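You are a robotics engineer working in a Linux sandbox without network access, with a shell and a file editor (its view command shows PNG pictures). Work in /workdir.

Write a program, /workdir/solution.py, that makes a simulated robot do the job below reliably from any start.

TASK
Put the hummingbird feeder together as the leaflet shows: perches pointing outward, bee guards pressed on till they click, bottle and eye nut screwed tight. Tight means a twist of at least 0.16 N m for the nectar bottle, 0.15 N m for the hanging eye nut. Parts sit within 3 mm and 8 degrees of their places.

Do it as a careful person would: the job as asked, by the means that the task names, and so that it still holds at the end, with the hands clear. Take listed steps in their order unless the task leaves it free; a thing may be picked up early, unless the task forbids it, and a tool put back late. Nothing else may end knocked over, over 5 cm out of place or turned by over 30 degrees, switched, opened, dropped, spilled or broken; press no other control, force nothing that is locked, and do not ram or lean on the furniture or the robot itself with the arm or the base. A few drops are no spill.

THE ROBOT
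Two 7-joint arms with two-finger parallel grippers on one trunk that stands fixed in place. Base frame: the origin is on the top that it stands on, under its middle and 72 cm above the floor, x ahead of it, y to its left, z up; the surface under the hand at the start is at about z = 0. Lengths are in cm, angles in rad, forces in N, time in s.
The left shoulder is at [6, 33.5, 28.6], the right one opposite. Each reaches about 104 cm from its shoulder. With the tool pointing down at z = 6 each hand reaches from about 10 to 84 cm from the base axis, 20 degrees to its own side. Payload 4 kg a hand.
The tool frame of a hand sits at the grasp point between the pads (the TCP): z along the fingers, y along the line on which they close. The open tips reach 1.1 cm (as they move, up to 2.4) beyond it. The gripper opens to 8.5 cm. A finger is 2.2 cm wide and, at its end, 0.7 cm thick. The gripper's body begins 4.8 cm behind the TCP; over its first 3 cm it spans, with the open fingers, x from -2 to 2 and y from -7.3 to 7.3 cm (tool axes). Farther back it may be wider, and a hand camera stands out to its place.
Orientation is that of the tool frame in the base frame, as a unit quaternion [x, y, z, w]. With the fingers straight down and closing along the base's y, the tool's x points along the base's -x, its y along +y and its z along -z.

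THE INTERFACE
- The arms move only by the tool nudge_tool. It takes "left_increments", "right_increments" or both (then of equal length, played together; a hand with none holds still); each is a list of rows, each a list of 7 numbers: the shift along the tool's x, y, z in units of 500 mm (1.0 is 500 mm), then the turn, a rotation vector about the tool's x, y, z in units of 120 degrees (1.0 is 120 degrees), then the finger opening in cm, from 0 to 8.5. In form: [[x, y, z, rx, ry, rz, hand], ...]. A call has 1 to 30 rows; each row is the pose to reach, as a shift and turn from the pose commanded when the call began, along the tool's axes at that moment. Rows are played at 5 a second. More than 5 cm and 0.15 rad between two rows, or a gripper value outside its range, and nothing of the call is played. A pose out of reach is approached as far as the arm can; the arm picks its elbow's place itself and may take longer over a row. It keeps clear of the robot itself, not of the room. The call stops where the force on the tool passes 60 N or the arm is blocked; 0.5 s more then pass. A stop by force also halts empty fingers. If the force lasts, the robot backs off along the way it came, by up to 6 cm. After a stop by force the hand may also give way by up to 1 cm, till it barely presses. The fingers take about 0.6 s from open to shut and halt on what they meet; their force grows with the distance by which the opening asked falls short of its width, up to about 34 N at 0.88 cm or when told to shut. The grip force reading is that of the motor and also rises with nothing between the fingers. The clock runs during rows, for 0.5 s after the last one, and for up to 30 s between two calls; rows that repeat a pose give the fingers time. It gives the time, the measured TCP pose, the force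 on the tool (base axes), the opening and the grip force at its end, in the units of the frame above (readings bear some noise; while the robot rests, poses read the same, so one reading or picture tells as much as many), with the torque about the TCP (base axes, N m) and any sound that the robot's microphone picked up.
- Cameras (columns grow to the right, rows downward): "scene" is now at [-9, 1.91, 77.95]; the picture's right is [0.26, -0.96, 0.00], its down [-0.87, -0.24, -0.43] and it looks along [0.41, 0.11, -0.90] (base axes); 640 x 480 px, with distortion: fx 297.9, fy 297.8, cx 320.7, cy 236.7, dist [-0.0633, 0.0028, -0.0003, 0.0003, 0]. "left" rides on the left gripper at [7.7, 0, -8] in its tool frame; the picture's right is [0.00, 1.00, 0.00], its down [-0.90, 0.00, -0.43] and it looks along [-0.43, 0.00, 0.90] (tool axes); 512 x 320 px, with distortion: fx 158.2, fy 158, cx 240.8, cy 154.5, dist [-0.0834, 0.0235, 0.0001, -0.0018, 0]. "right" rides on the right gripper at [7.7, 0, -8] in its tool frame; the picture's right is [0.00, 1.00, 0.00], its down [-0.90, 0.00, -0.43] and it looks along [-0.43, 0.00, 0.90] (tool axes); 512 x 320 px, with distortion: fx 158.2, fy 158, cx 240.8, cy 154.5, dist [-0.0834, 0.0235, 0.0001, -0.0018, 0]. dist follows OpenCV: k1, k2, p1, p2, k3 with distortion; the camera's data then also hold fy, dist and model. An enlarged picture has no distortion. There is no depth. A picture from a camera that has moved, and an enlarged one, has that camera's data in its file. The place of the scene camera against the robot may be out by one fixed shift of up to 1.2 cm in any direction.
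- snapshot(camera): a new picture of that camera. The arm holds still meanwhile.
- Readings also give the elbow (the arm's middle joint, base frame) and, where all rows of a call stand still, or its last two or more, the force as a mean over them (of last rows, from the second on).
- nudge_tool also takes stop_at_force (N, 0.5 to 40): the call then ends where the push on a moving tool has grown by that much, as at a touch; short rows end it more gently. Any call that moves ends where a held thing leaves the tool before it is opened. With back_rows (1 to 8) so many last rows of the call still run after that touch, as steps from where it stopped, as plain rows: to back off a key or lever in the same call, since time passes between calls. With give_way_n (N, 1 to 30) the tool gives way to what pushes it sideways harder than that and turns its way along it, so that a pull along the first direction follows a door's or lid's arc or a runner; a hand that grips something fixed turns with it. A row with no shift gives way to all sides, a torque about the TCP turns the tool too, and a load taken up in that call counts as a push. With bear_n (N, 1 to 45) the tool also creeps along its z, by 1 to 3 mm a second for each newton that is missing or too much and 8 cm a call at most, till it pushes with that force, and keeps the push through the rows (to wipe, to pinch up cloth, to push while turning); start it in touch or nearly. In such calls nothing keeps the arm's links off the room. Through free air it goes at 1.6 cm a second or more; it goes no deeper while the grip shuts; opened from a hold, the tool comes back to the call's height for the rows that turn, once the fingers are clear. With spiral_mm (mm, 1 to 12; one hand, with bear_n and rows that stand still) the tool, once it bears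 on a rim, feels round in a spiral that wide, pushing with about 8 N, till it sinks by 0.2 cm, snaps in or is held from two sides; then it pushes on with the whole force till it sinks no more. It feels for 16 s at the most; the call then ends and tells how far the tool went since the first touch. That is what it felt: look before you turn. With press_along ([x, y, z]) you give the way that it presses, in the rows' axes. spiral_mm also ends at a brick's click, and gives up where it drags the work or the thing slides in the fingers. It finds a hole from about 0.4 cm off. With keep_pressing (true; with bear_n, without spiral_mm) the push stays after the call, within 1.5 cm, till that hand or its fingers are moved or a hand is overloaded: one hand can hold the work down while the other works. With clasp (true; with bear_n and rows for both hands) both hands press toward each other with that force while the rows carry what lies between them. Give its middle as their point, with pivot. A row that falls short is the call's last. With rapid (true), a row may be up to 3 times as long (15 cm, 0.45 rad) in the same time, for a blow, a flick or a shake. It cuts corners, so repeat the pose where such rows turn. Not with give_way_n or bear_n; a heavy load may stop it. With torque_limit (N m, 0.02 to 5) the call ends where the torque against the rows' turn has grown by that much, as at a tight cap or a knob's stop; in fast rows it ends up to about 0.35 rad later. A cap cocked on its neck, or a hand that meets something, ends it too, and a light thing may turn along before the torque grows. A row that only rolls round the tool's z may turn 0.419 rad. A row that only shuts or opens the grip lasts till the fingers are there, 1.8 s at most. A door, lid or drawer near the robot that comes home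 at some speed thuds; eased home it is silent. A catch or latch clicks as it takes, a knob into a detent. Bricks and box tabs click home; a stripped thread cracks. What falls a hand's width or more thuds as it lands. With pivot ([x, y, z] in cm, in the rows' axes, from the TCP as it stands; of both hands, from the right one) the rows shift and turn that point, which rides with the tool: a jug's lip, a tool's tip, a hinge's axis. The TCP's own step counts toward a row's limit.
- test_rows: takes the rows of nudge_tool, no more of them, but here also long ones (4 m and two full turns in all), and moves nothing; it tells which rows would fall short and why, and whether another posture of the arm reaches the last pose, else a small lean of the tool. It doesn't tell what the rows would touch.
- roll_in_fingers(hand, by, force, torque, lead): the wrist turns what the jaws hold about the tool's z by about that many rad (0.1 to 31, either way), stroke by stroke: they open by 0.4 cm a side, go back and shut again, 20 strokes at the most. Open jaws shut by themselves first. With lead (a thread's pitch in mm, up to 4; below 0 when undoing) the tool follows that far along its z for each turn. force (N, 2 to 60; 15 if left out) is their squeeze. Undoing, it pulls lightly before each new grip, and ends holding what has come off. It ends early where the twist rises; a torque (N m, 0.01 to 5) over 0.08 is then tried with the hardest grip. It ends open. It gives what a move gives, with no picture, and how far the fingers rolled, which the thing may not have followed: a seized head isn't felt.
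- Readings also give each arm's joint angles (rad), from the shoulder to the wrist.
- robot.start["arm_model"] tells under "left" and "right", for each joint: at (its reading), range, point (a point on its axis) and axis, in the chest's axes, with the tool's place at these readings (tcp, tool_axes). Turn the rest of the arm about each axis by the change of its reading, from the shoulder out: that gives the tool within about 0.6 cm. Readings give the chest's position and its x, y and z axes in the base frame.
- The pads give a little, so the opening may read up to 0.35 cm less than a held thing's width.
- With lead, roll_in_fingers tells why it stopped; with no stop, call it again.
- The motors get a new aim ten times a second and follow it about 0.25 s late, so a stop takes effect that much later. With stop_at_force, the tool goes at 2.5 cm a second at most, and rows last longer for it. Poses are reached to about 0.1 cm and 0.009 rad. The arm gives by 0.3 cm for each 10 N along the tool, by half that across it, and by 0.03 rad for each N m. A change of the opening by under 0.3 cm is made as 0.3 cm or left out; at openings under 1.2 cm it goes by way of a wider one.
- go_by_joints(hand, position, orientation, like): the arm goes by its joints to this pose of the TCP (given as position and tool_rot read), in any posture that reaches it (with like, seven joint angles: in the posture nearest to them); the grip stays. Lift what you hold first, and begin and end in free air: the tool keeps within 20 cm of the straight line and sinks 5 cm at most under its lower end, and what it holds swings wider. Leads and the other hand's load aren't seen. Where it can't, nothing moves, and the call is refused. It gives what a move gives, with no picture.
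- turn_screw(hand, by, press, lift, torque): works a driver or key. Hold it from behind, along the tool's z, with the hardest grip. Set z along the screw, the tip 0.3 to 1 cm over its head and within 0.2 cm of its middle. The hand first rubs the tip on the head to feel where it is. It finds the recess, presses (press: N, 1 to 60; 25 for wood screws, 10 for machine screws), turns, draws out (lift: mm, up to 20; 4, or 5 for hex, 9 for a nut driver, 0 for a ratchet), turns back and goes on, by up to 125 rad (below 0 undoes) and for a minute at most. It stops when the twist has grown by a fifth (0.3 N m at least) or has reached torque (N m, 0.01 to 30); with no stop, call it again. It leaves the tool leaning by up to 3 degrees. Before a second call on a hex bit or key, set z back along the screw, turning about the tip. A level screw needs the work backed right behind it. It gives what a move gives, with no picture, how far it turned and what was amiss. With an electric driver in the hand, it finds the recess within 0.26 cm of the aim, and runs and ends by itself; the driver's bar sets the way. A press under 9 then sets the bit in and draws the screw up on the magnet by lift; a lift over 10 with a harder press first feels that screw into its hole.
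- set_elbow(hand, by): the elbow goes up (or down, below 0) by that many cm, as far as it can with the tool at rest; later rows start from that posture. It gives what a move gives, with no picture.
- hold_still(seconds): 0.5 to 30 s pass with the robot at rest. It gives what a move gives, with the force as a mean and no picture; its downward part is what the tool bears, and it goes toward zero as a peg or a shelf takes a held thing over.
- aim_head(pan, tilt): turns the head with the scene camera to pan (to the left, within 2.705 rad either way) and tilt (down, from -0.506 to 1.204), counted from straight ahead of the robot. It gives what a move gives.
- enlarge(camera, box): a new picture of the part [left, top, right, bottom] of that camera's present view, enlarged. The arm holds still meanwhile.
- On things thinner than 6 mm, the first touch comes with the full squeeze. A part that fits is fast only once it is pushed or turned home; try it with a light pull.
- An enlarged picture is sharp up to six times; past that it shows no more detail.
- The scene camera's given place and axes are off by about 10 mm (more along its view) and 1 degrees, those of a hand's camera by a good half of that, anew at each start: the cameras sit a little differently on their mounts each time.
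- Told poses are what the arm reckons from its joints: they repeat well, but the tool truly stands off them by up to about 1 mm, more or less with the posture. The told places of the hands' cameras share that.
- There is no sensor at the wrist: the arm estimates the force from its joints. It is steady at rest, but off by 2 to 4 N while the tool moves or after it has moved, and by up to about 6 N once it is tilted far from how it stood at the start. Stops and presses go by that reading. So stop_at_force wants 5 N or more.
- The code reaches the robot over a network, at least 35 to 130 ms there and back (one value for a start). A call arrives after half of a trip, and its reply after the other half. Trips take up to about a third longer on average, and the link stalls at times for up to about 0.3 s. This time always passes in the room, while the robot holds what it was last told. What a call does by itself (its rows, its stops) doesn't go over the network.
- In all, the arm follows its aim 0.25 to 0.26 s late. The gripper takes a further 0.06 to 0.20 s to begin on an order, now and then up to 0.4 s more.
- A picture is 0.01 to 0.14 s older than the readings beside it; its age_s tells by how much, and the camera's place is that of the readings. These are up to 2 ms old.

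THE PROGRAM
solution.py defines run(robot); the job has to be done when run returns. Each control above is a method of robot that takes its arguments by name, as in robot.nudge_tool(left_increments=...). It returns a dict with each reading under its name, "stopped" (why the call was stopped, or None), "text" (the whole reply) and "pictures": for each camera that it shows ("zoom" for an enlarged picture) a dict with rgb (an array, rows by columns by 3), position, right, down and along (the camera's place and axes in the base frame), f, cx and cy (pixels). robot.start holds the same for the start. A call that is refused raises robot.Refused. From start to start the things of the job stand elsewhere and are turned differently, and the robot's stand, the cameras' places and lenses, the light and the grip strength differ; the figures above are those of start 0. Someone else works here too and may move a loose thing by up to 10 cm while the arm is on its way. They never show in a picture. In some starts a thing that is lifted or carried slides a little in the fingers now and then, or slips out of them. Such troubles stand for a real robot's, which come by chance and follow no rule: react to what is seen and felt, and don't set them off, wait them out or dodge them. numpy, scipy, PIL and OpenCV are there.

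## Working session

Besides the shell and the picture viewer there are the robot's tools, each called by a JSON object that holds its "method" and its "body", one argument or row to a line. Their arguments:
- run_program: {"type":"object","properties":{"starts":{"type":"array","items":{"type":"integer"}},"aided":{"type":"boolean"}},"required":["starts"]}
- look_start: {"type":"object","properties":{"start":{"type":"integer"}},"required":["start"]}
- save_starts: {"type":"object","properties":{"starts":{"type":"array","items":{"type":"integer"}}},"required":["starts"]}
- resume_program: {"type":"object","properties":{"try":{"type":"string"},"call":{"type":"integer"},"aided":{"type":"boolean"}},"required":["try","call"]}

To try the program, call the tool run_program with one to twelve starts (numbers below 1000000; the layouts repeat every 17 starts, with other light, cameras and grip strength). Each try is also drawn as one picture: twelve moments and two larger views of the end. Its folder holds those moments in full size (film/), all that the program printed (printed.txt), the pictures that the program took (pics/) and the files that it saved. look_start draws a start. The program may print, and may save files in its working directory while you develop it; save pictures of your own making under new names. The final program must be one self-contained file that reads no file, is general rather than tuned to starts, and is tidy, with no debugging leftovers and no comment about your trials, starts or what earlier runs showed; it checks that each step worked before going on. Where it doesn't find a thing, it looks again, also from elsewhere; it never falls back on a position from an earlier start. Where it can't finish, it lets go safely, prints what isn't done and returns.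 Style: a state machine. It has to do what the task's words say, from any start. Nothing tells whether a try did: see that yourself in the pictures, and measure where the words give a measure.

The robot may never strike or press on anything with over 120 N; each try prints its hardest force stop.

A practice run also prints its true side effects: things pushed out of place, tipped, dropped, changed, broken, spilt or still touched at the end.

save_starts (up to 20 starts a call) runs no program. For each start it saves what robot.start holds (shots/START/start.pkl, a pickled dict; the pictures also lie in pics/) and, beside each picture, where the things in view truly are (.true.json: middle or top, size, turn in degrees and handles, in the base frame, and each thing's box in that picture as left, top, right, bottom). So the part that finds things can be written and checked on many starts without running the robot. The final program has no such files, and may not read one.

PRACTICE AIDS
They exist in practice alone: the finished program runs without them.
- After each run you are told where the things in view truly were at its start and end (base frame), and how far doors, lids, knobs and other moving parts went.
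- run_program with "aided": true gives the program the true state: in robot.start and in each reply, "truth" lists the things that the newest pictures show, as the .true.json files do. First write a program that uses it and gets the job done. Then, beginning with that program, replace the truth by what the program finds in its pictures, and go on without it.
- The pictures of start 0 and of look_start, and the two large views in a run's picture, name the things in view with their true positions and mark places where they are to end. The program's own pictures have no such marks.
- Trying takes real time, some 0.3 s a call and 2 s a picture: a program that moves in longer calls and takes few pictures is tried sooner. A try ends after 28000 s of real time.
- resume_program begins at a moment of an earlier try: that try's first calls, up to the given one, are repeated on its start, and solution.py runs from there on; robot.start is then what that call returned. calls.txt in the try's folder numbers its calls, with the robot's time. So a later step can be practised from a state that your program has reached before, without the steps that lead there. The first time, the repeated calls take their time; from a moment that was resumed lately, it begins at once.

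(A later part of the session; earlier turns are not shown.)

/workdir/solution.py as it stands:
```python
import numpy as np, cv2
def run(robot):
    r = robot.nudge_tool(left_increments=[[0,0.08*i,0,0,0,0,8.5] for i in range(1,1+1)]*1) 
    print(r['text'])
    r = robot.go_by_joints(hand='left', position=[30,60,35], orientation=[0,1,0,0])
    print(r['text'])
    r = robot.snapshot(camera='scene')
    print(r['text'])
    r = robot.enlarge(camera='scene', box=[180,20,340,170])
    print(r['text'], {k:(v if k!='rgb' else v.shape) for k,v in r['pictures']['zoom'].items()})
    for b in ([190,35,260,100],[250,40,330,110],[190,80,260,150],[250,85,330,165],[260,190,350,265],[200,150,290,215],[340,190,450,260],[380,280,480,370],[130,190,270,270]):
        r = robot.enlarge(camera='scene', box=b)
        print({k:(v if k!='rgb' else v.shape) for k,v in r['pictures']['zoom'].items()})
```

View /workdir/runs/003_start0/film.png

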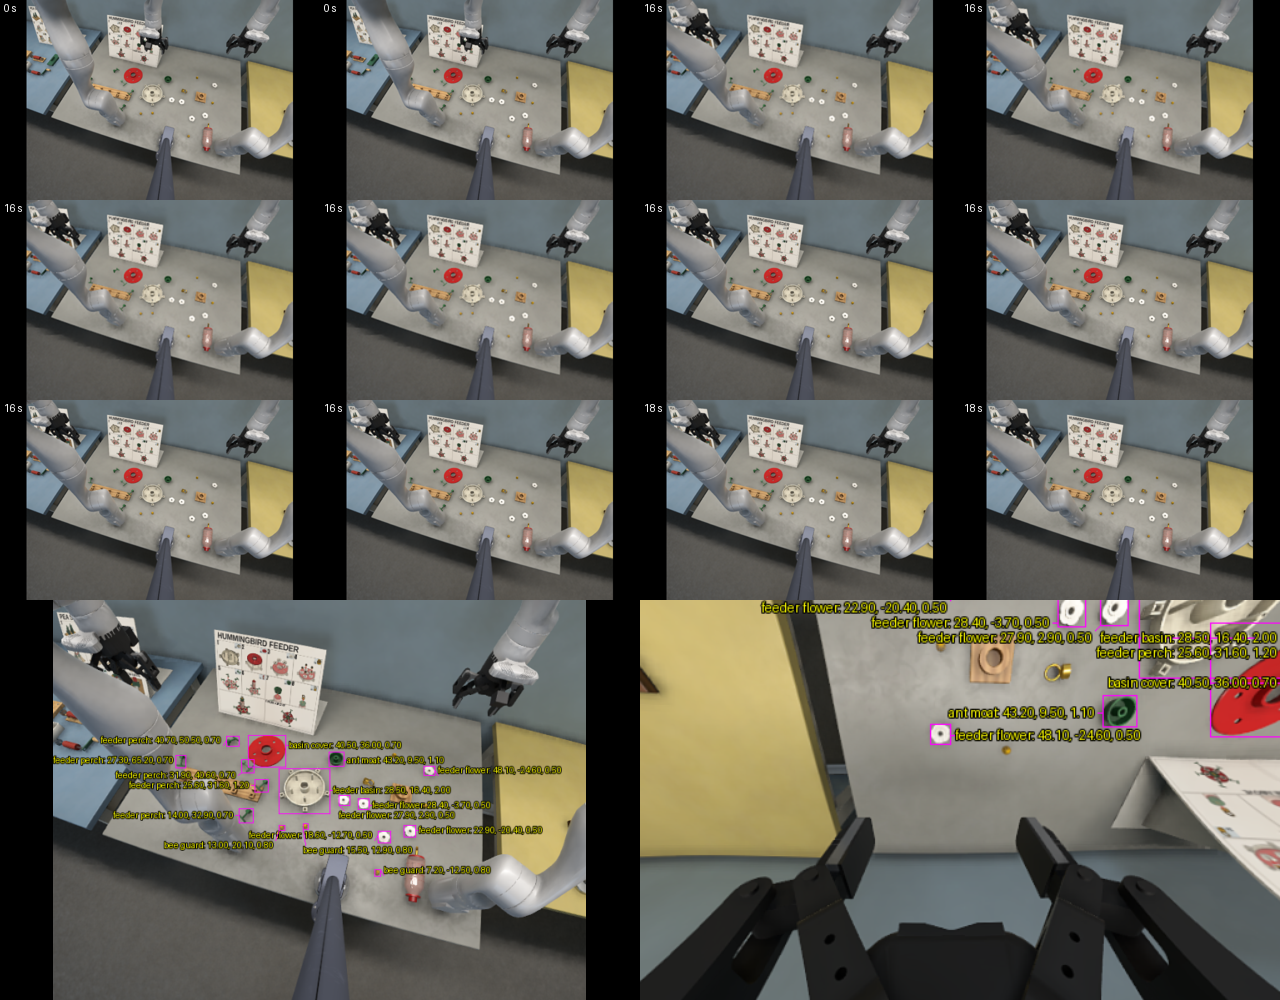

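```bash
cd /workdir; mkdir -p tmp; cat > mont.py <<'E'
import sys,cv2,numpy as np
def mont(files,out,cols=2,scale=1.0,label=True):
    ims=[]
    for f in files:
        im=cv2.imread(f) if isinstance(f,str) else f
        if scale!=1: im=cv2.resize(im,None,fx=scale,fy=scale,interpolation=cv2.INTER_AREA if scale<1 else cv2.INTER_CUBIC)
        if label and isinstance(f,str): cv2.putText(im,f.split('/')[-1][:-4],(2,12),0,0.4,(0,255,255),1)
        ims.append(im)
    h=max(i.shape[0] for i in ims); w=max(i.shape[1] for i in ims)
    rows=(len(ims)+cols-1)//cols
    M=np.zeros((rows*h,cols*w,3),np.uint8)
    for k,i in enumerate(ims): M[k//cols*h:k//cols*h+i.shape[0],k%cols*w:k%cols*w+i.shape[1]]=i
    cv2.imwrite(out,M)
if __name__=='__main__':
    mont(sys.argv[4:],sys.argv[1],int(sys.argv[2]),float(sys.argv[3]))
E
P=runs/003_start0/pics; python3 mont.py tmp/a.png 2 1 $P/00[6789]_zoom.png;  python3 mont.py tmp/b.png 2 1 $P/01[0-4]_zoom.png $P/005_zoom.png
```

```text
(no output)
```

View /workdir/tmp/a.png

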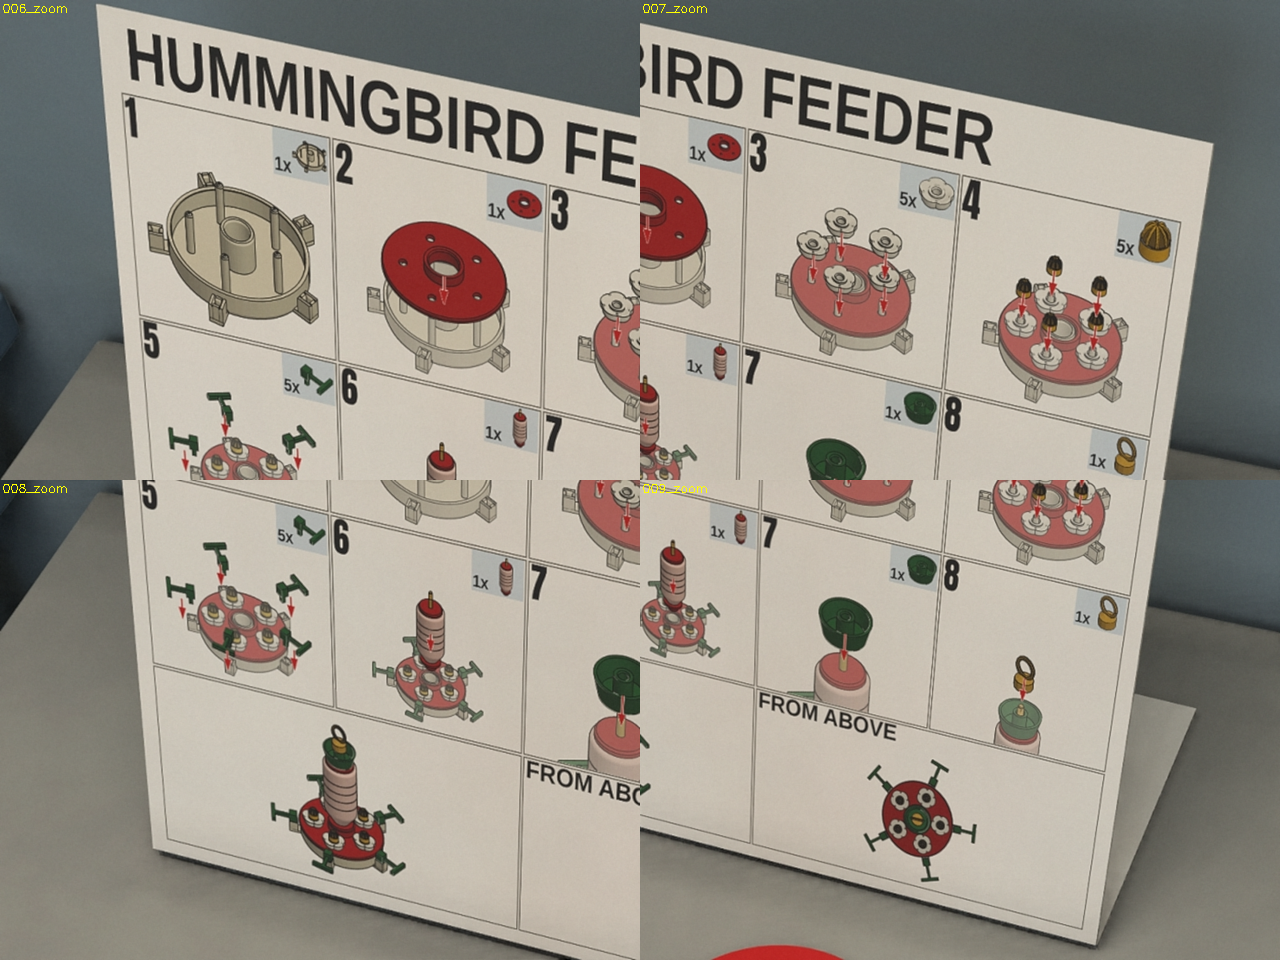

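View /workdir/tmp/b.png

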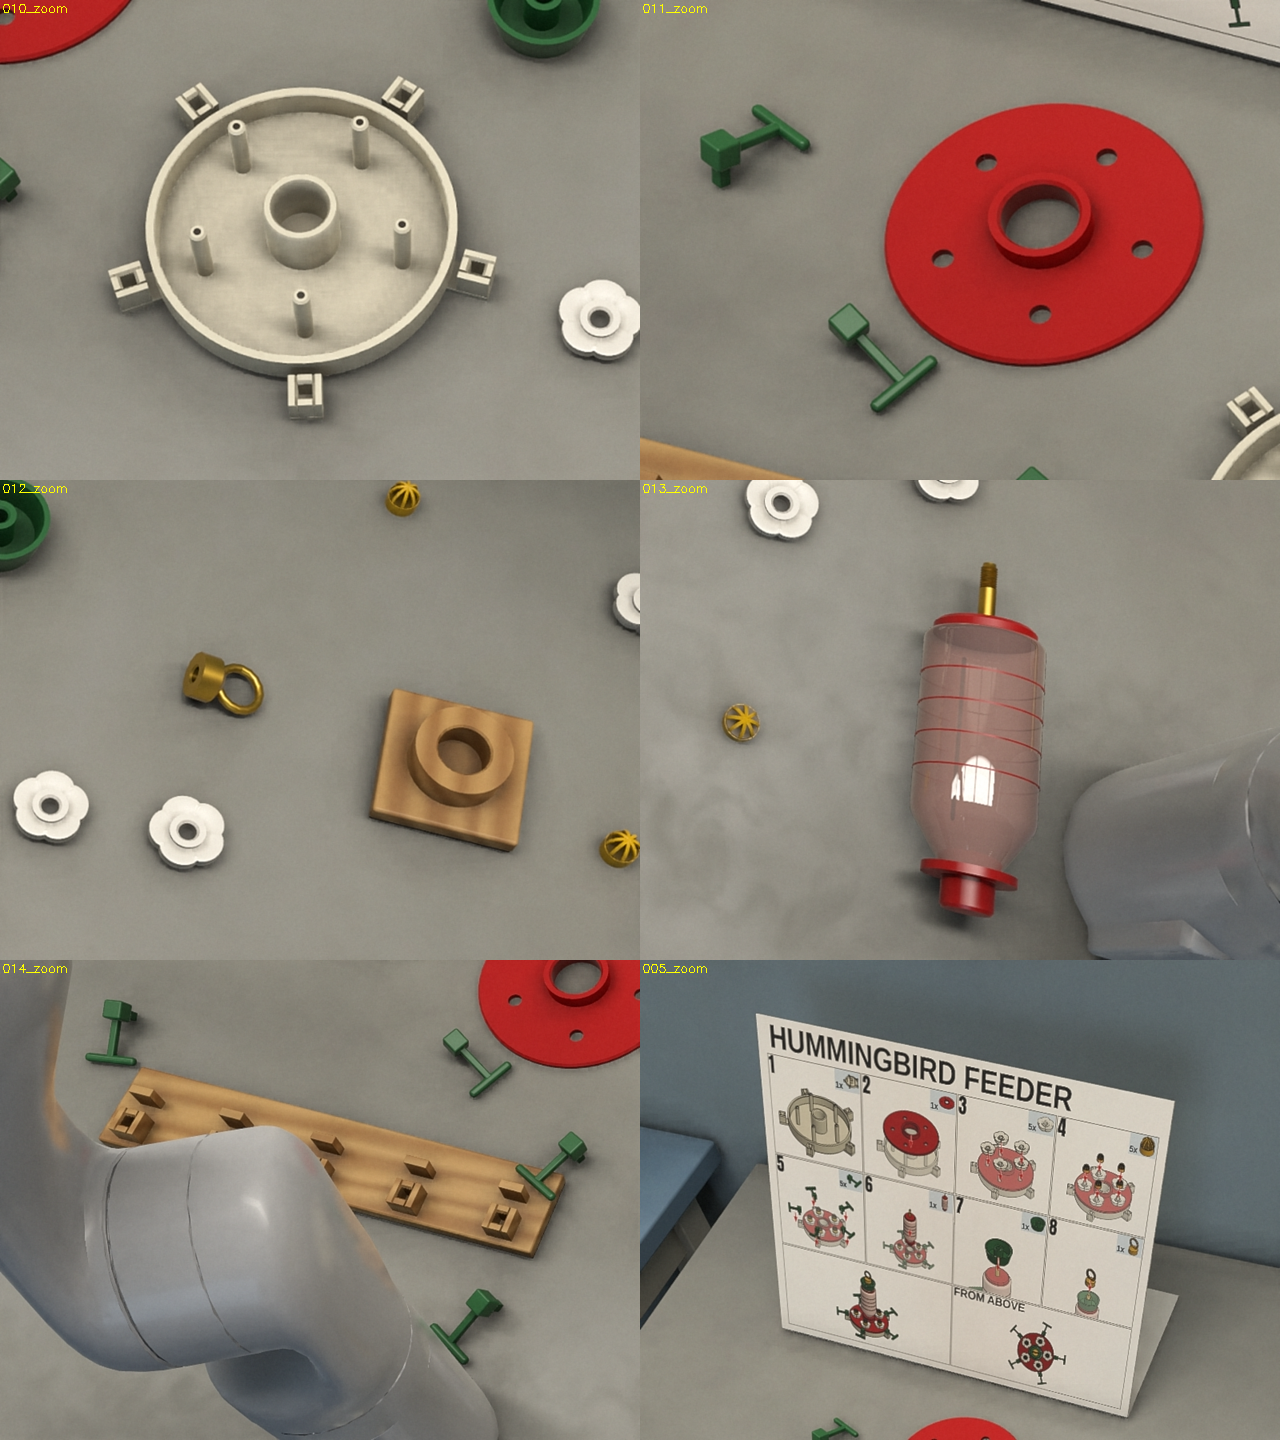

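```bash
cd /workdir; python3 - <<'E'
import pickle,cv2
from mont import mont
ims=[]
for s in range(17):
    d=pickle.load(open(f'shots/{s}/start.pkl','rb'))
    im=d['pictures']['scene']['rgb'][:,:,::-1].copy()
    cv2.putText(im,str(s),(5,470),0,1,(0,255,255),2)
    ims.append(im)
    print(s,d['left_position'],d['right_position'],d['chest position'],d['head pan, tilt'],d['pictures']['scene']['position'],d['pictures']['scene']['f'],d['pictures']['left']['f'],d['pictures']['left']['cx'],d['pictures']['left']['cy'],d['left_joint angles'],d['right_joint angles'])
mont(ims[1:7],'tmp/a.png',2)
mont(ims[7:13],'tmp/b.png',2)
mont(ims[13:],'tmp/c.png',2)
E
```

```text
0 [42.1, 18.51, 27.39] [48.55, -24.42, 31.51] [-0.0, 0.01, 28.58] [0.265, 1.131] [-9.    1.91 77.95] 297.9 158.2 240.8 154.5 [-0.089, 0.284, -0.606, 1.691, 0.171, 1.22, 2.585] [-0.494, 0.524, -1.134, 1.443, 0.473, 1.468, 2.505]
1 [44.16, 12.91, 32.68] [36.72, -27.6, 32.14] [0.02, 0.0, 28.56] [0.136, 1.138] [-8.89  0.97 77.9 ] 319.5 158.2 240.8 154.5 [-0.031, 0.384, -0.761, 1.428, 0.264, 1.433, 2.414] [2.053, -0.564, 1.262, 1.822, 0.536, 1.52, 2.265]
2 [50.09, 21.12, 29.27] [44.38, -11.96, 25.49] [0.01, 0.02, 28.58] [0.38, 1.131] [-9.26  2.69 77.95] 346.8 158.2 240.8 154.5 [-0.264, 0.496, -0.845, 1.426, 0.37, 1.384, 2.552] [0.119, 0.41, -0.55, 1.581, 0.223, 1.213, 2.433]
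3 [45.07, 30.41, 32.03] [44.75, -10.54, 31.08] [0.02, 0.0, 28.56] [0.096, 1.047] [-8.01  0.78 78.59] 290.4 158.2 240.8 154.5 [-0.817, 0.686, -1.611, 1.562, 0.686, 1.602, 2.361] [0.147, 0.396, -0.565, 1.415, 0.211, 1.391, 2.428]
4 [41.55, 19.75, 29.36] [43.36, -15.35, 28.16] [-0.01, 0.0, 28.58] [0.255, 1.04] [-8.18  2.04 78.65] 301.2 158.2 240.8 154.5 [-0.093, 0.236, -0.557, 1.674, 0.129, 1.269, 2.649] [-0.063, 0.356, -0.698, 1.599, 0.237, 1.274, 2.468]
5 [53.95, -6.38, 31.99] [39.17, -44.41, 29.62] [0.01, 0.03, 28.56] [-0.506, 1.124] [-9.6  -3.55 78.  ] 312.7 158.2 240.8 154.5 [0.703, 0.834, 0.068, 0.539, -0.051, 1.768, 2.473] [0.803, 0.368, 1.538, 1.792, -0.377, 1.351, -2.323]
6 [45.46, 29.8, 29.48] [53.52, -9.04, 28.69] [-0.01, -0.01, 28.59] [0.251, 1.141] [-9.08  1.79 77.88] 331.6 158.2 240.8 154.5 [-0.752, 0.506, -1.278, 1.613, 0.492, 1.393, 2.56] [0.182, 0.616, -0.553, 1.152, 0.312, 1.454, 2.456]
7 [36.94, 50.76, 33.37] [37.31, 5.23, 30.76] [0.0, 0.03, 28.56] [0.529, 1.189] [-10.22   3.37  77.55] 336.0 158.2 240.8 154.5 [0.002, 0.115, 0.6, 1.667, -0.066, 1.377, -2.531] [0.915, 0.447, 0.054, 1.278, -0.024, 1.414, 2.278]
8 [52.49, 40.05, 26.94] [43.95, -13.61, 27.14] [-0.0, -0.01, 28.58] [0.051, 1.038] [-7.91  0.4  78.66] 313.6 158.2 240.8 154.5 [0.539, 0.62, 1.203, 1.48, -0.579, 1.435, -2.464] [0.012, 0.386, -0.651, 1.583, 0.243, 1.253, 2.438]
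9 [47.02, 41.48, 33.35] [37.6, -0.81, 32.06] [-0.0, 0.02, 28.58] [0.412, 1.059] [-8.75  3.17 78.5 ] 327.2 158.2 240.8 154.5 [0.572, 0.398, 1.159, 1.494, -0.363, 1.487, -2.553] [0.806, 0.342, 0.021, 1.396, -0.007, 1.405, 2.356]
10 [37.26, -5.27, 33.96] [20.63, -78.11, 26.5] [0.0, -0.01, 28.57] [-0.387, 1.086] [-8.9  -2.9  78.29] 332.3 158.2 240.8 154.5 [0.913, 0.442, 0.049, 1.183, -0.021, 1.517, 2.274] [-1.028, 0.433, 0.354, 1.459, -0.154, 1.276, -1.745]
11 [42.41, 17.8, 25.83] [43.02, -16.26, 32.28] [0.0, -0.01, 28.57] [0.278, 1.08] [-8.58  2.12 78.33] 298.8 158.2 240.8 154.5 [-0.023, 0.304, -0.543, 1.71, 0.169, 1.175, 2.576] [-0.141, 0.325, -0.778, 1.517, 0.23, 1.395, 2.491]
12 [39.53, 23.5, 34.06] [44.43, -12.0, 25.9] [-0.0, 0.01, 28.58] [-0.047, 1.065] [-8.15 -0.36 78.44] 362.1 158.2 240.8 154.5 [-0.75, 0.592, -1.702, 1.627, 0.586, 1.595, 2.182] [0.086, 0.415, -0.599, 1.571, 0.244, 1.229, 2.416]
13 [44.7, 10.85, 25.91] [49.92, -33.51, 25.95] [-0.01, -0.01, 28.57] [0.051, 0.99] [-7.49  0.43 79.06] 298.2 158.2 240.8 154.5 [0.157, 0.421, -0.531, 1.545, 0.222, 1.236, 2.419] [-0.709, 0.609, -1.157, 1.559, 0.567, 1.349, 2.63]
14 [54.17, -3.99, 30.2] [46.15, -53.51, 26.19] [-0.0, 0.0, 28.59] [-0.246, 1.201] [-9.62 -1.59 77.47] 353.3 158.2 240.8 154.5 [0.597, 0.782, -0.166, 0.714, 0.117, 1.653, 2.436] [-0.054, 0.408, 0.616, 1.555, -0.244, 1.253, -2.433]
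15 [45.22, 8.21, 30.89] [44.15, -31.85, 27.89] [-0.01, 0.0, 28.57] [0.182, 1.201] [-9.53  1.18 77.48] 295.2 158.2 240.8 154.5 [0.312, 0.408, -0.382, 1.37, 0.152, 1.393, 2.449] [-0.874, 0.721, -1.602, 1.691, 0.724, 1.499, 2.342]
16 [43.38, 15.22, 25.54] [43.42, -15.08, 28.2] [0.0, -0.01, 28.58] [0.108, 1.03] [-7.87  0.88 78.74] 308.9 158.2 240.8 154.5 [-0.037, 0.377, -0.663, 1.653, 0.246, 1.197, 2.457] [-0.059, 0.36, -0.7, 1.593, 0.239, 1.276, 2.463]
```

View /workdir/tmp/a.png

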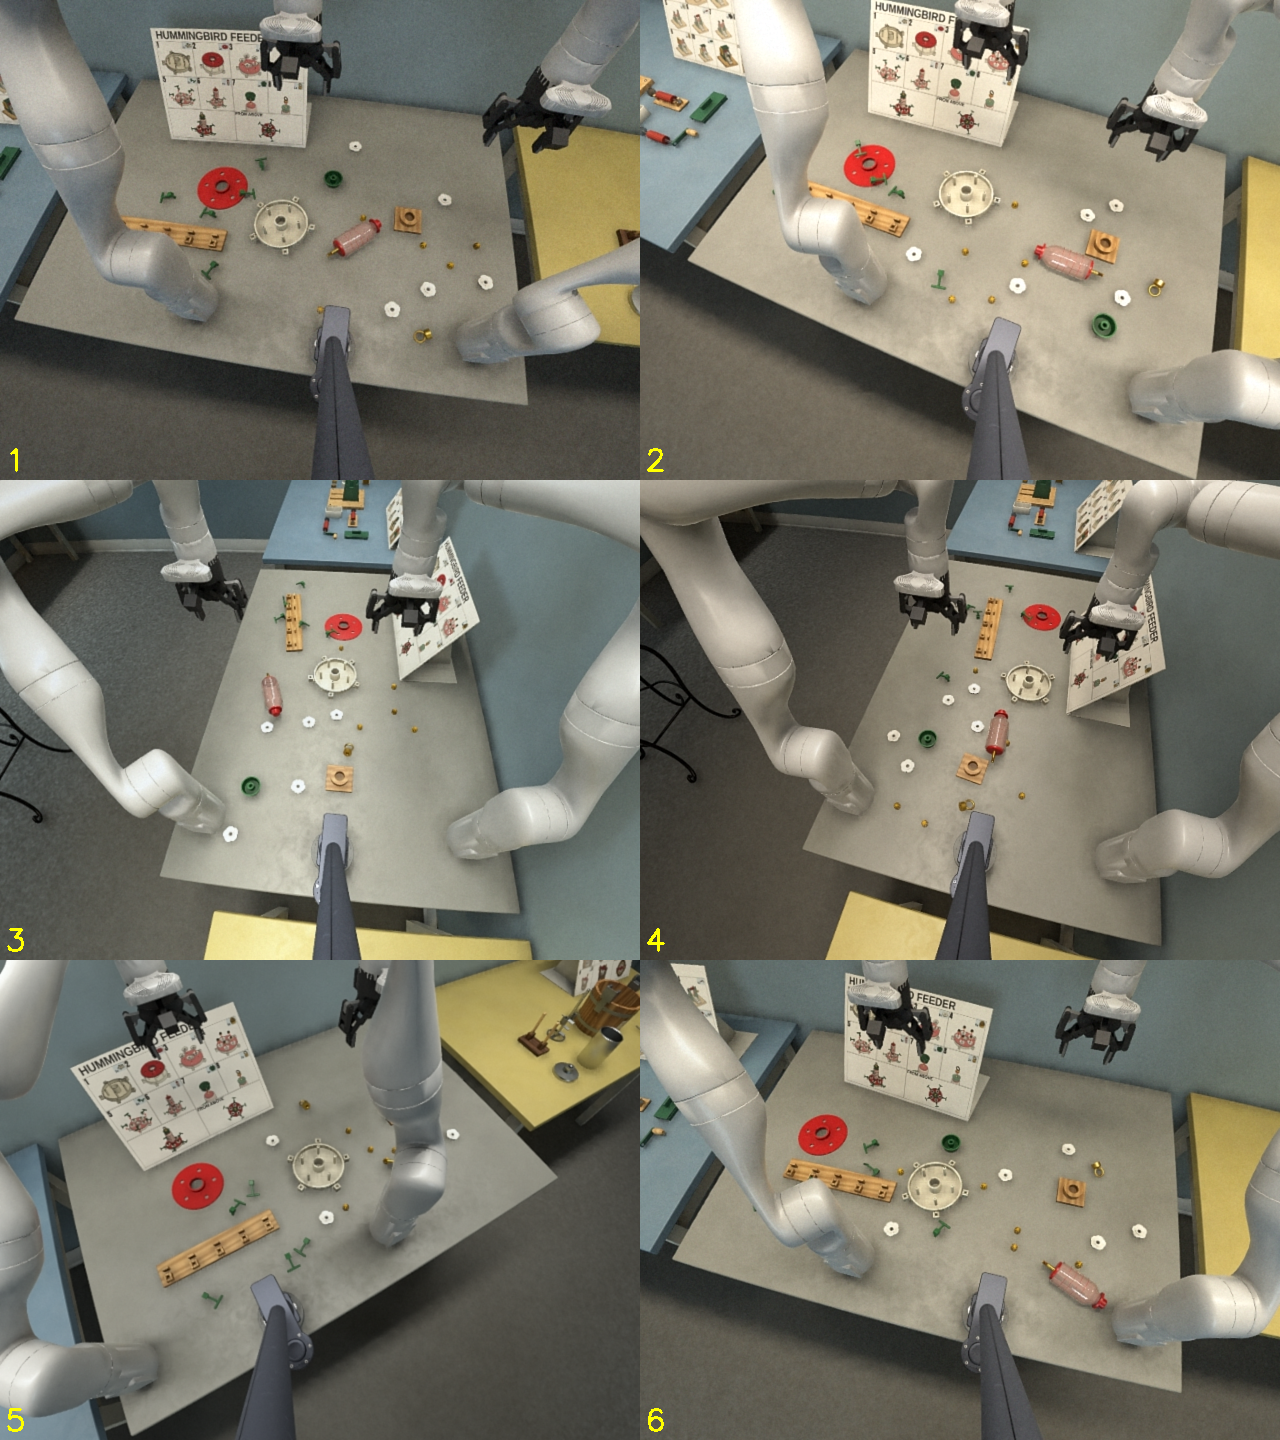

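View /workdir/tmp/b.png

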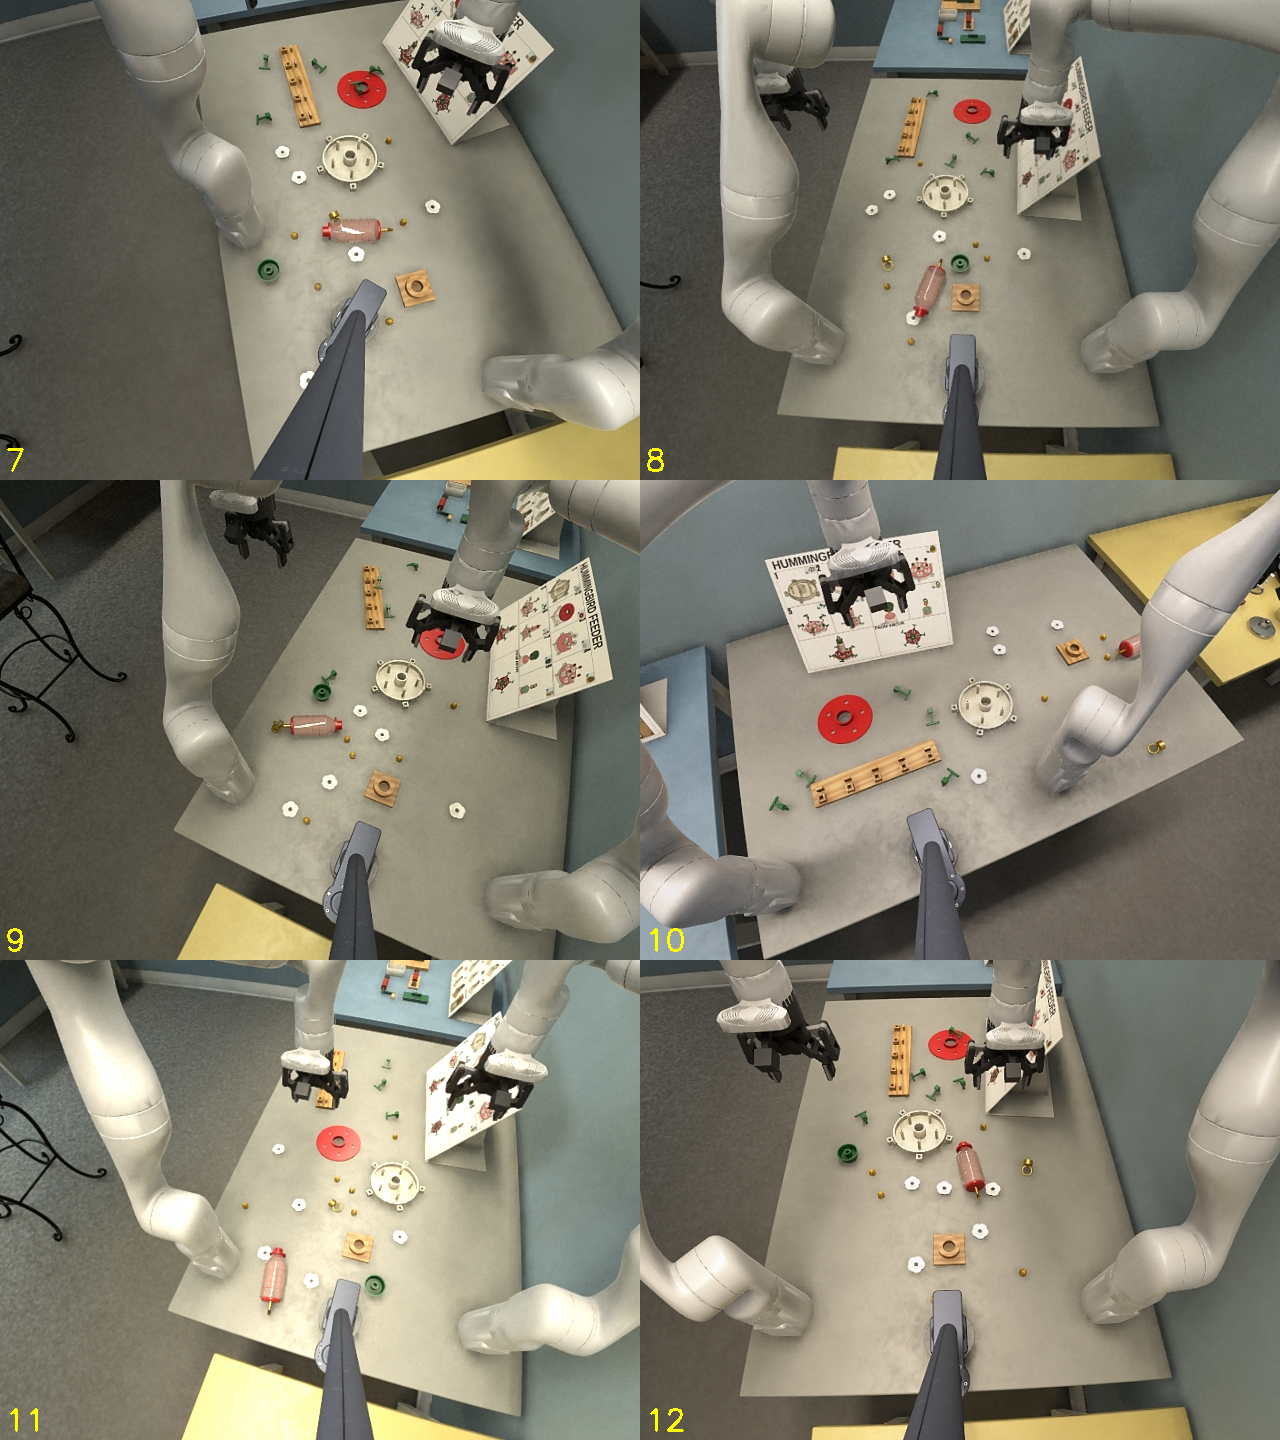

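View /workdir/tmp/c.png

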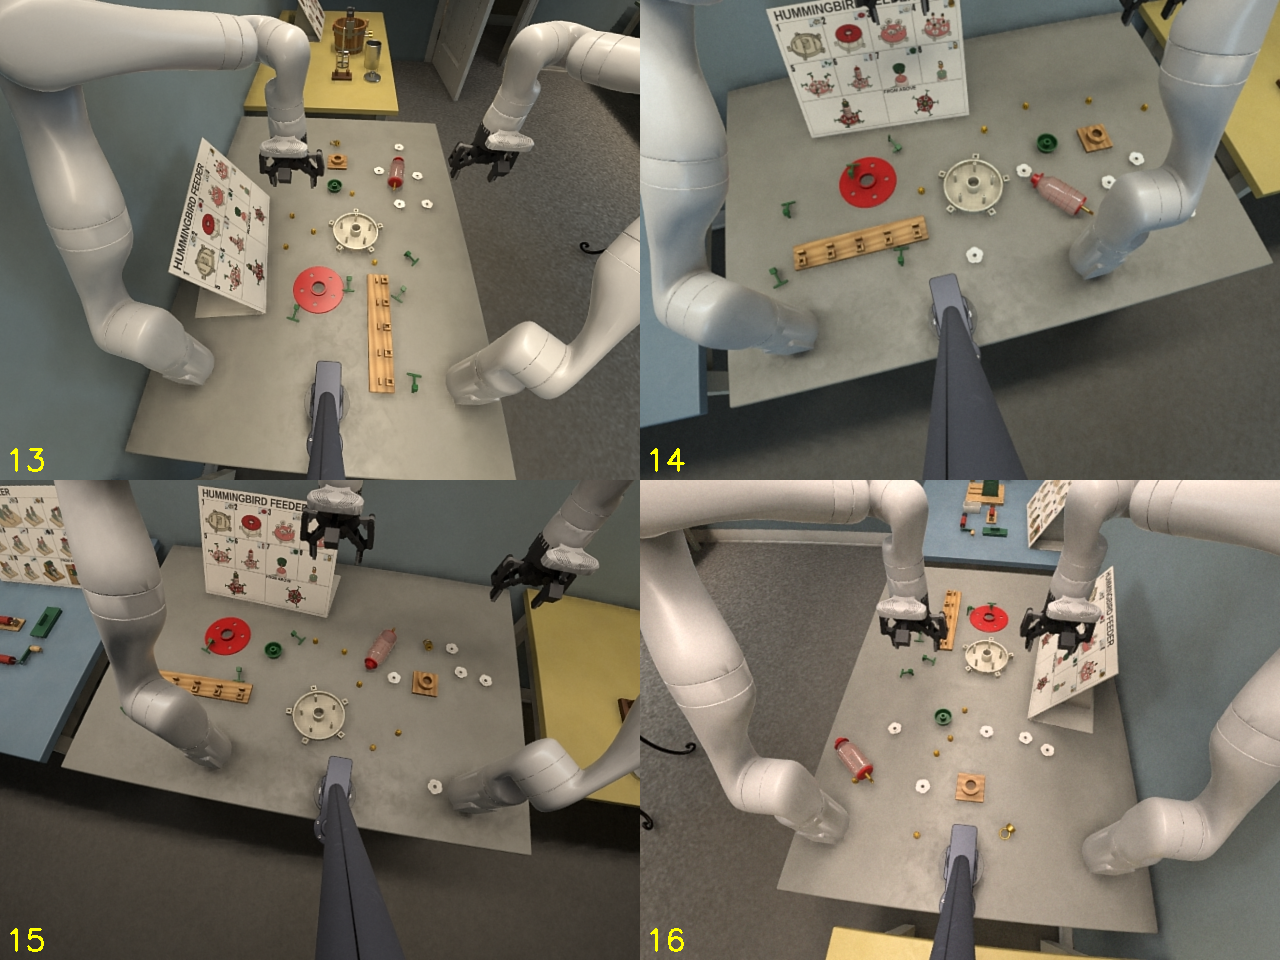

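```bash
cd /workdir; cat > explib.py <<'E'
import numpy as np, cv2, time, pickle
from scipy.spatial.transform import Rotation as Rot
class X:
    def __init__(s, robot):
        s.robot=robot; s.r=robot.start; s.open={'left':8.5,'right':8.5}; s.log=[]
    def call(s,name,**k):
        r=getattr(s.robot,name)(**k)
        if 'left_position' in r: s.r=r
        s.log.append((name,k,{a:b for a,b in r.items() if a!='pictures'}))
        return r
    def pose(s,h):
        return np.array(s.r[h+'_position'],float), Rot.from_quat(s.r[h+'_tool_rot'])
    def rows(s,h,p,R,op=None,step=4.5,rv=None):
        p0,R0=s.pose(h)
        if op is not None: s.open[h]=op
        d=R0.inv().apply(np.array(p,float)-p0); w=(R0.inv()*R).as_rotvec() if rv is None else np.array(rv,float)
        n=int(max(1,np.ceil(np.linalg.norm(d)/step),np.ceil(np.linalg.norm(w)/0.14)))
        return [list(d*i/n/50)+list(w*i/n/(2*np.pi/3))+[s.open[h]] for i in range(1,n+1)]
    def move(s,h,p,R,op=None,step=4.5,**k):
        for _ in range(4):
            rows=s.rows(h,p,R,op,step)
            r=s.call('nudge_tool',**{h+'_increments':rows[:30]},**k)
            if len(rows)<=30 or r['stopped']: break
        e=np.linalg.norm(s.pose(h)[0]-p)
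        if r['stopped'] or e>0.3: print('move',h,p,'err',round(e,2),r['stopped'])
        return r
    def zoom(s,h,P,rad):
        p0,R0=s.pose(h)
        c=p0+R0.apply([7.7,0,-8]); A=R0.apply([[0,1,0],[-.903,0,-.43],[-.43,0,.903]])
        v=A@(np.array(P,float)-c); x,y=v[:2]/v[2]; r2=x*x+y*y; k=1-.0834*r2+.0235*r2*r2
        u=240.8+158.2*x*k; w=154.5+158*y*k; a=158.2*rad/v[2]
        box=[int(max(0,u-a*1.6)),int(max(0,w-a)),int(min(512,u+a*1.6)),int(min(320,w+a))]
        return s.call('enlarge',camera=h,box=box)
    def save(s):
        pickle.dump(s.log,open('log.pkl','wb'))
def down(yaw,tilt=0):
    return Rot.from_euler('z',yaw,degrees=True)*Rot.from_euler('y',tilt,degrees=True)*Rot.from_quat([0,1,0,0])
E
cat explib.py > solution.py; cat >> solution.py <<'E'
def run(robot):
    x=X(robot)
    B=np.array([28.5,16.4,2.0])
    h='left'
    for yaw,tilt,dist in [(0,0,14),(0,-20,14),(60,0,14),(120,0,14),(120,20,12),(180,0,14),(180,-25,14),(240,0,14),(240,0,22),(280,10,14)]:
        R=down(yaw,tilt)
        p=B-R.apply([3,0,dist])
        t=time.time()
        r=x.move(h,p,R); print(yaw,tilt,r['time'],r[h+'_joint angles'],list(r['pictures']),time.time()-t)
        t=time.time()
        r=x.zoom(h,B,10); print(r['text'],time.time()-t, r['pictures']['zoom']['rgb'].shape)
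    r=x.call('test_rows',left_increments=[[0,0,0,0,0,-1,8.5],[0,0,0,0,0,-2,8.5],[1,1,0,0,0,-2,8.5],[1,2,0,0,0,-2,8.5]]); print(r)
    h='right'
    for name,P,rad,views in [('flower',[28.4,-3.7,.5],2.2,[(0,0),(-60,-30),(-120,20)]),('nut',[36.3,-4.6,1],3.5,[(-120,0),(-60,20),(0,0)]),('moat',[43.2,9.5,1.1],3.5,[(0,0),(-40,20)]),('guard',[7.2,-12.5,.8],1.5,[(-150,0),(-150,20)]),('bottle',[8,-22,2.5],9,[(-180,0),(-180,-20)])]:
        for yaw,tilt in views:
            R=down(yaw,tilt); p=np.array(P)-R.apply([1.5,0,7+rad])
            r=x.move(h,p,R); print(name,yaw,tilt,r['time'],r[h+'_joint angles'])
            r=x.zoom(h,P,rad)
    x.save()
E
```

```text
(no output)
```

{"method": "run_program", "body": {
  "starts": [0],
  "aided": true
}}

```text
start 0: the program ran to its end; ended at 46 s after 45 calls; force stops 0; side effects: none; picture: runs/004_start0/film.png
truly, at the start (base frame, cm): feeder basin middle [28.5, 16.4, 2.0], turned -90.0 degrees; basin cover middle [40.5, 36.0, 0.7], turned 55.0 degrees; feeder flower middle [22.9, -20.4, 0.5], turned 104.0 degrees; feeder perch middle [27.3, 65.2, 0.7], turned -171.0 degrees; feeder flower middle [28.4, -3.7, 0.5], turned 117.0 degrees; feeder perch middle [25.6, 31.6, 1.2], turned 154.0 degrees; feeder flower middle [27.9, 2.9, 0.5], turned -122.0 degrees; feeder perch middle [40.7, 50.5, 0.7], turned -23.0 degrees; feeder flower middle [18.6, -12.7, 0.5], turned -122.0 degrees; feeder perch middle [31.9, 40.6, 0.7], turned -117.0 degrees; feeder flower middle [48.1, -24.6, 0.5], turned 75.0 degrees; feeder perch middle [14.0, 32.9, 0.7], turned 151.0 degrees; ant moat middle [43.2, 9.5, 1.1], turned 62.0 degrees; bee guard middle [13.0, 20.1, 0.8], turned -147.0 degrees; bee guard middle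 [7.2, -12.5, 0.8], turned 1.0 degrees; bee guard middle [15.5, 12.9, 0.8], turned 177.0 degrees
truly, at the end (base frame, cm): feeder basin middle [28.5, 16.4, 2.0], turned -90.0 degrees; basin cover middle [40.5, 36.0, 0.7], turned 55.0 degrees; feeder flower middle [22.9, -20.4, 0.5], turned 104.0 degrees; feeder perch middle [27.3, 65.2, 0.7], turned -171.0 degrees; feeder flower middle [28.4, -3.7, 0.5], turned 117.0 degrees; feeder perch middle [25.6, 31.6, 1.2], turned 154.0 degrees; feeder flower middle [27.9, 2.9, 0.5], turned -122.0 degrees; feeder perch middle [40.7, 50.5, 0.7], turned -23.0 degrees; feeder flower middle [18.6, -12.7, 0.5], turned -122.0 degrees; feeder perch middle [31.9, 40.6, 0.7], turned -117.0 degrees; feeder flower middle [48.1, -24.6, 0.5], turned 75.0 degrees; feeder perch middle [14.0, 32.9, 0.7], turned 151.0 degrees; ant moat middle [43.2, 9.5, 1.1], turned 62.0 degrees; bee guard middle [13.0, 20.1, 0.8], turned -147.0 degrees; bee guard middle [7.2, -12.5, 0.8], turned 1.0 degrees; bee guard middle [15.5, 12.9, 0.8], turned 177.0 degrees
z': [0.0, 0.9]}, {'name': 'feeder perch', 'centre': [40.7, 50.5, 0.7], 'size': [4.4, 3.6, 2.5], 'yaw': -23.0, 'tilt': 23, 'foot_top_z': [-1.3, 2.6]}, {'name': 'feeder flower', 'centre': [18.6, -12.7, 0.5], 'size': [3.2, 3.3, 0.9], 'yaw': -122.0, 'tilt': 0, 'foot_top_z': [0.0, 0.9]}, {'name': 'feeder perch', 'centre': [31.9, 40.6, 0.7], 'size': [4.4, 3.6, 2.5], 'yaw': -117.0, 'tilt': 23, 'foot_top_z': [-1.3, 2.6]}, {'name': 'feeder flower', 'centre': [48.1, -24.6, 0.5], 'size': [3.2, 3.3, 0.9], 'yaw': 75.0, 'tilt': 0, 'foot_top_z': [0.0, 0.9]}, {'name': 'feeder perch', 'centre': [14.0, 32.9, 0.7], 'size': [4.4, 3.6, 2.5], 'yaw': 151.0, 'tilt': 23, 'foot_top_z': [-1.3, 2.6]}, {'name': 'ant moat',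 'centre': [43.2, 9.5, 1.1], 'size': [5.2, 5.2, 2.2], 'yaw': 62.0, 'tilt': 0, 'foot_top_z': [0.0, 2.2]}, {'name': 'bee guard', 'centre': [13.0, 20.1, 0.8], 'size': [1.7, 1.7, 1.6], 'yaw': -147.0, 'tilt': 0, 'foot_top_z': [0.0, 1.6]}, {'name': 'bee guard', 'centre': [7.2, -12.5, 0.8], 'size': [1.7, 1.7, 1.6], 'yaw': 1.0, 'tilt': 0, 'foot_top_z': [0.0, 1.6]}, {'name': 'bee guard', 'centre': [15.5, 12.9, 0.8], 'size': [1.7, 1.7, 1.6], 'yaw': 177.0, 'tilt': 0, 'foot_top_z': [0.0, 1.6]}], 'pictures': {}}
flower 0 0 22.4 [0.295, 0.651, -0.857, 2.014, 0.698, 0.798, 1.571]
move right [26.74951905 -0.84128314  9.21743371] err 2.83 None
flower -60 -30 26.1 [1.415, 0.527, 0.487, 2.03, -0.101, 0.658, 1.899]
flower -120 20 30.4 [0.225, 0.473, -0.789, 2.525, -1.276, -0.297, 1.463]
nut -120 0 33.1 [0.08, 0.716, -1.007, 1.923, -2.386, -0.934, 2.728]
move right [38.80037522 -8.93077692 10.3537423 ] err 1.39 None
nut -60 20 36.2 [-0.072, 1.806, -2.272, 1.993, -1.649, -2.049, 3.06]
move right [37.8 -4.6 11.5] err 3.67 None
nut 0 0 37.3 [-0.072, 1.805, -2.271, 1.991, -1.651, -2.049, 3.065]
move right [44.7  9.5 11.6] err 19.05 None
moat 0 0 38.4 [-0.068, 1.803, -2.269, 1.993, -1.651, -2.046, 3.06]
move right [47.03079708  6.28557958 10.4537423 ] err 17.21 None
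moat -40 20 39.3 [-0.066, 1.803, -2.267, 1.993, -1.651, -2.046, 3.06]
move right [  5.90096189 -13.25         9.3       ] err 5.43 None
guard -150 0 42.2 [0.34, 0.735, -1.492, 2.532, -2.037, -0.874, 1.197]
move right [  3.46161935 -14.65835507   8.27435706] err 8.25 None
guard -150 20 43.2 [0.339, 0.738, -1.492, 2.532, -2.037, -0.874, 1.201]
move right [  6.5 -22.   18.5] err 12.88 None
bottle -180 0 44.2 [0.314, 0.66, -1.489, 2.531, -2.124, -0.826, 1.222]
bottle -180 -20 46.2 [-0.543, 0.869, -1.932, 2.419, -2.655, -1.164, 1.377]
```

```bash
cd /workdir; ls runs/004*/ runs/004*/pics; cat runs/004*/printed.txt | cut -c1-600
```

```text
runs/004_start0/:
calls.txt
film
film.png
log.pkl
pics
printed.txt
solution.py

runs/004_start0/pics:
000_left.json
000_left.png
000_right.json
000_right.png
000_scene.json
000_scene.png
002_zoom.json
002_zoom.png
004_zoom.json
004_zoom.png
007_zoom.json
007_zoom.png
009_zoom.json
009_zoom.png
011_zoom.json
011_zoom.png
014_zoom.json
014_zoom.png
016_zoom.json
016_zoom.png
018_zoom.json
018_zoom.png
021_zoom.json
021_zoom.png
023_zoom.json
023_zoom.png
026_zoom.json
026_zoom.png
029_zoom.json
029_zoom.png
031_zoom.json
031_zoom.png
034_zoom.json
034_zoom.png
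036_zoom.json
036_zoom.png
038_zoom.json
038_zoom.png
041_zoom.json
041_zoom.png
043_zoom.json
043_zoom.png
045_zoom.json
045_zoom.png
047_zoom.json
047_zoom.png
050_zoom.json
050_zoom.png
052_zoom.json
052_zoom.png
0 0 1.4 [0.052, 0.271, -0.63, 2.154, 0.227, 0.78, 2.313] [] 1.774902105331421
2.07 times; it has an f, cx and cy of its own 1.5342600345611572 (320, 512, 3)
0 -20 3.1 [0.375, 0.04, -0.653, 2.477, 0.656, 0.538, 1.567] [] 1.4600789546966553
2.07 times; it has an f, cx and cy of its own 1.4168663024902344 (320, 512, 3)
60 0 5.5 [0.119, 0.192, -0.466, 2.231, 0.131, 0.745, 1.414] [] 3.3440473079681396
2.05 times; it has an f, cx and cy of its own 1.934262752532959 (320, 512, 3)
120 0 7.9 [0.278, 0.117, -0.337, 2.302, 0.061, 0.728, 0.396] [] 1.90360426902771
2.06 times; it has an f, cx and cy of its own 1.4297521114349365 (320, 512, 3)
move left [25.03834021 22.39577064 12.25025102] err 2.38 None
120 20 9.3 [0.082, 0.037, -0.3, 2.532, -0.272, 0.433, 0.906] [] 2.048117160797119
1.97 times; it has an f, cx and cy of its own 1.331587314605713 (320, 512, 3)
180 0 12.0 [0.634, 0.115, -0.073, 2.299, 0.01, 0.73, -0.716] [] 2.387728214263916
2.06 times; it has an f, cx and cy of its own 1.8217885494232178 (320, 512, 3)
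180 -25 13.6 [0.382, 0.485, -0.028, 1.852, -0.161, 1.213, -0.318] [] 1.5199604034423828
2.07 times; it has an f, cx and cy of its own 1.429722785949707 (320, 512, 3)
240 0 16.3 [1.009, 0.171, 0.314, 2.232, -0.08, 0.75, -1.693] [] 2.313049077987671
2.06 times; it has an f, cx and cy of its own 1.498932123184204 (320, 512, 3)
240 0 17.6 [1.03, 0.019, 0.298, 2.075, -0.005, 1.047, -1.773] [] 1.224308967590332
2.78 times; it has an f, cx and cy of its own 1.6104528903961182 (320, 512, 3)
280 10 19.6 [1.112, 0.363, 0.353, 2.016, -0.021, 0.932, -2.505] [] 1.7567667961120605
2.07 times; it has an f, cx and cy of its own 1.4062457084655762 (320, 512, 3)
{'stopped': None, 'text': 'left hand would fall short: row 1, 2, 3, 4 (row 1: joint 6, 7 at its end (1 is at the shoulder); short by 0.1 cm and 0.087 rad; no clear posture reaches the last pose from here)', 'left hand would fall short': 'row 1, 2, 3, 4 (row 1: joint 6, 7 at its end (1 is at the shoulder); short by 0.1 cm and 0.087 rad; no clear posture reaches the last pose from here)', 'truth': [{'name': 'feeder basin', 'centre': [28.5, 16.4, 2.0], 'size': [16.5, 17.3, 4.0], 'yaw': -90.0, 'tilt': 0, 'foot_top_z': [0.0, 4.1]}, {'name': 'basin cover', 'centre': [40.5, 36.0, 0.7], 'size': [14.4,
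flower 0 0 22.4 [0.295, 0.651, -0.857, 2.014, 0.698, 0.798, 1.571]
move right [26.74951905 -0.84128314  9.21743371] err 2.83 None
flower -60 -30 26.1 [1.415, 0.527, 0.487, 2.03, -0.101, 0.658, 1.899]
flower -120 20 30.4 [0.225, 0.473, -0.789, 2.525, -1.276, -0.297, 1.463]
nut -120 0 33.1 [0.08, 0.716, -1.007, 1.923, -2.386, -0.934, 2.728]
move right [38.80037522 -8.93077692 10.3537423 ] err 1.39 None
nut -60 20 36.2 [-0.072, 1.806, -2.272, 1.993, -1.649, -2.049, 3.06]
move right [37.8 -4.6 11.5] err 3.67 None
nut 0 0 37.3 [-0.072, 1.805, -2.271, 1.991, -1.651, -2.049, 3.065]
move right [44.7  9.5 11.6] err 19.05 None
moat 0 0 38.4 [-0.068, 1.803, -2.269, 1.993, -1.651, -2.046, 3.06]
move right [47.03079708  6.28557958 10.4537423 ] err 17.21 None
moat -40 20 39.3 [-0.066, 1.803, -2.267, 1.993, -1.651, -2.046, 3.06]
move right [  5.90096189 -13.25         9.3       ] err 5.43 None
guard -150 0 42.2 [0.34, 0.735, -1.492, 2.532, -2.037, -0.874, 1.197]
move right [  3.46161935 -14.65835507   8.27435706] err 8.25 None
guard -150 20 43.2 [0.339, 0.738, -1.492, 2.532, -2.037, -0.874, 1.201]
move right [  6.5 -22.   18.5] err 12.88 None
bottle -180 0 44.2 [0.314, 0.66, -1.489, 2.531, -2.124, -0.826, 1.222]
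bottle -180 -20 46.2 [-0.543, 0.869, -1.932, 2.419, -2.655, -1.164, 1.377]
```

```bash
cd /workdir; P=runs/004_start0/pics; python3 mont.py tmp/a.png 3 1 $P/0{02,04,07,11,16,23,26,29,31,34,36,38}_zoom.png; cat $P/002_zoom.json
```

```text
{"position": [23.84, 16.43, 24.1], "right": [-0.002, 1.0, 0.0015], "down": [0.9032, 0.0012, 0.4293], "along": [0.4293, 0.0022, -0.9032], "f": 327.8, "cx": 254.9, "cy": 244.3, "age_s": 0.031}
```

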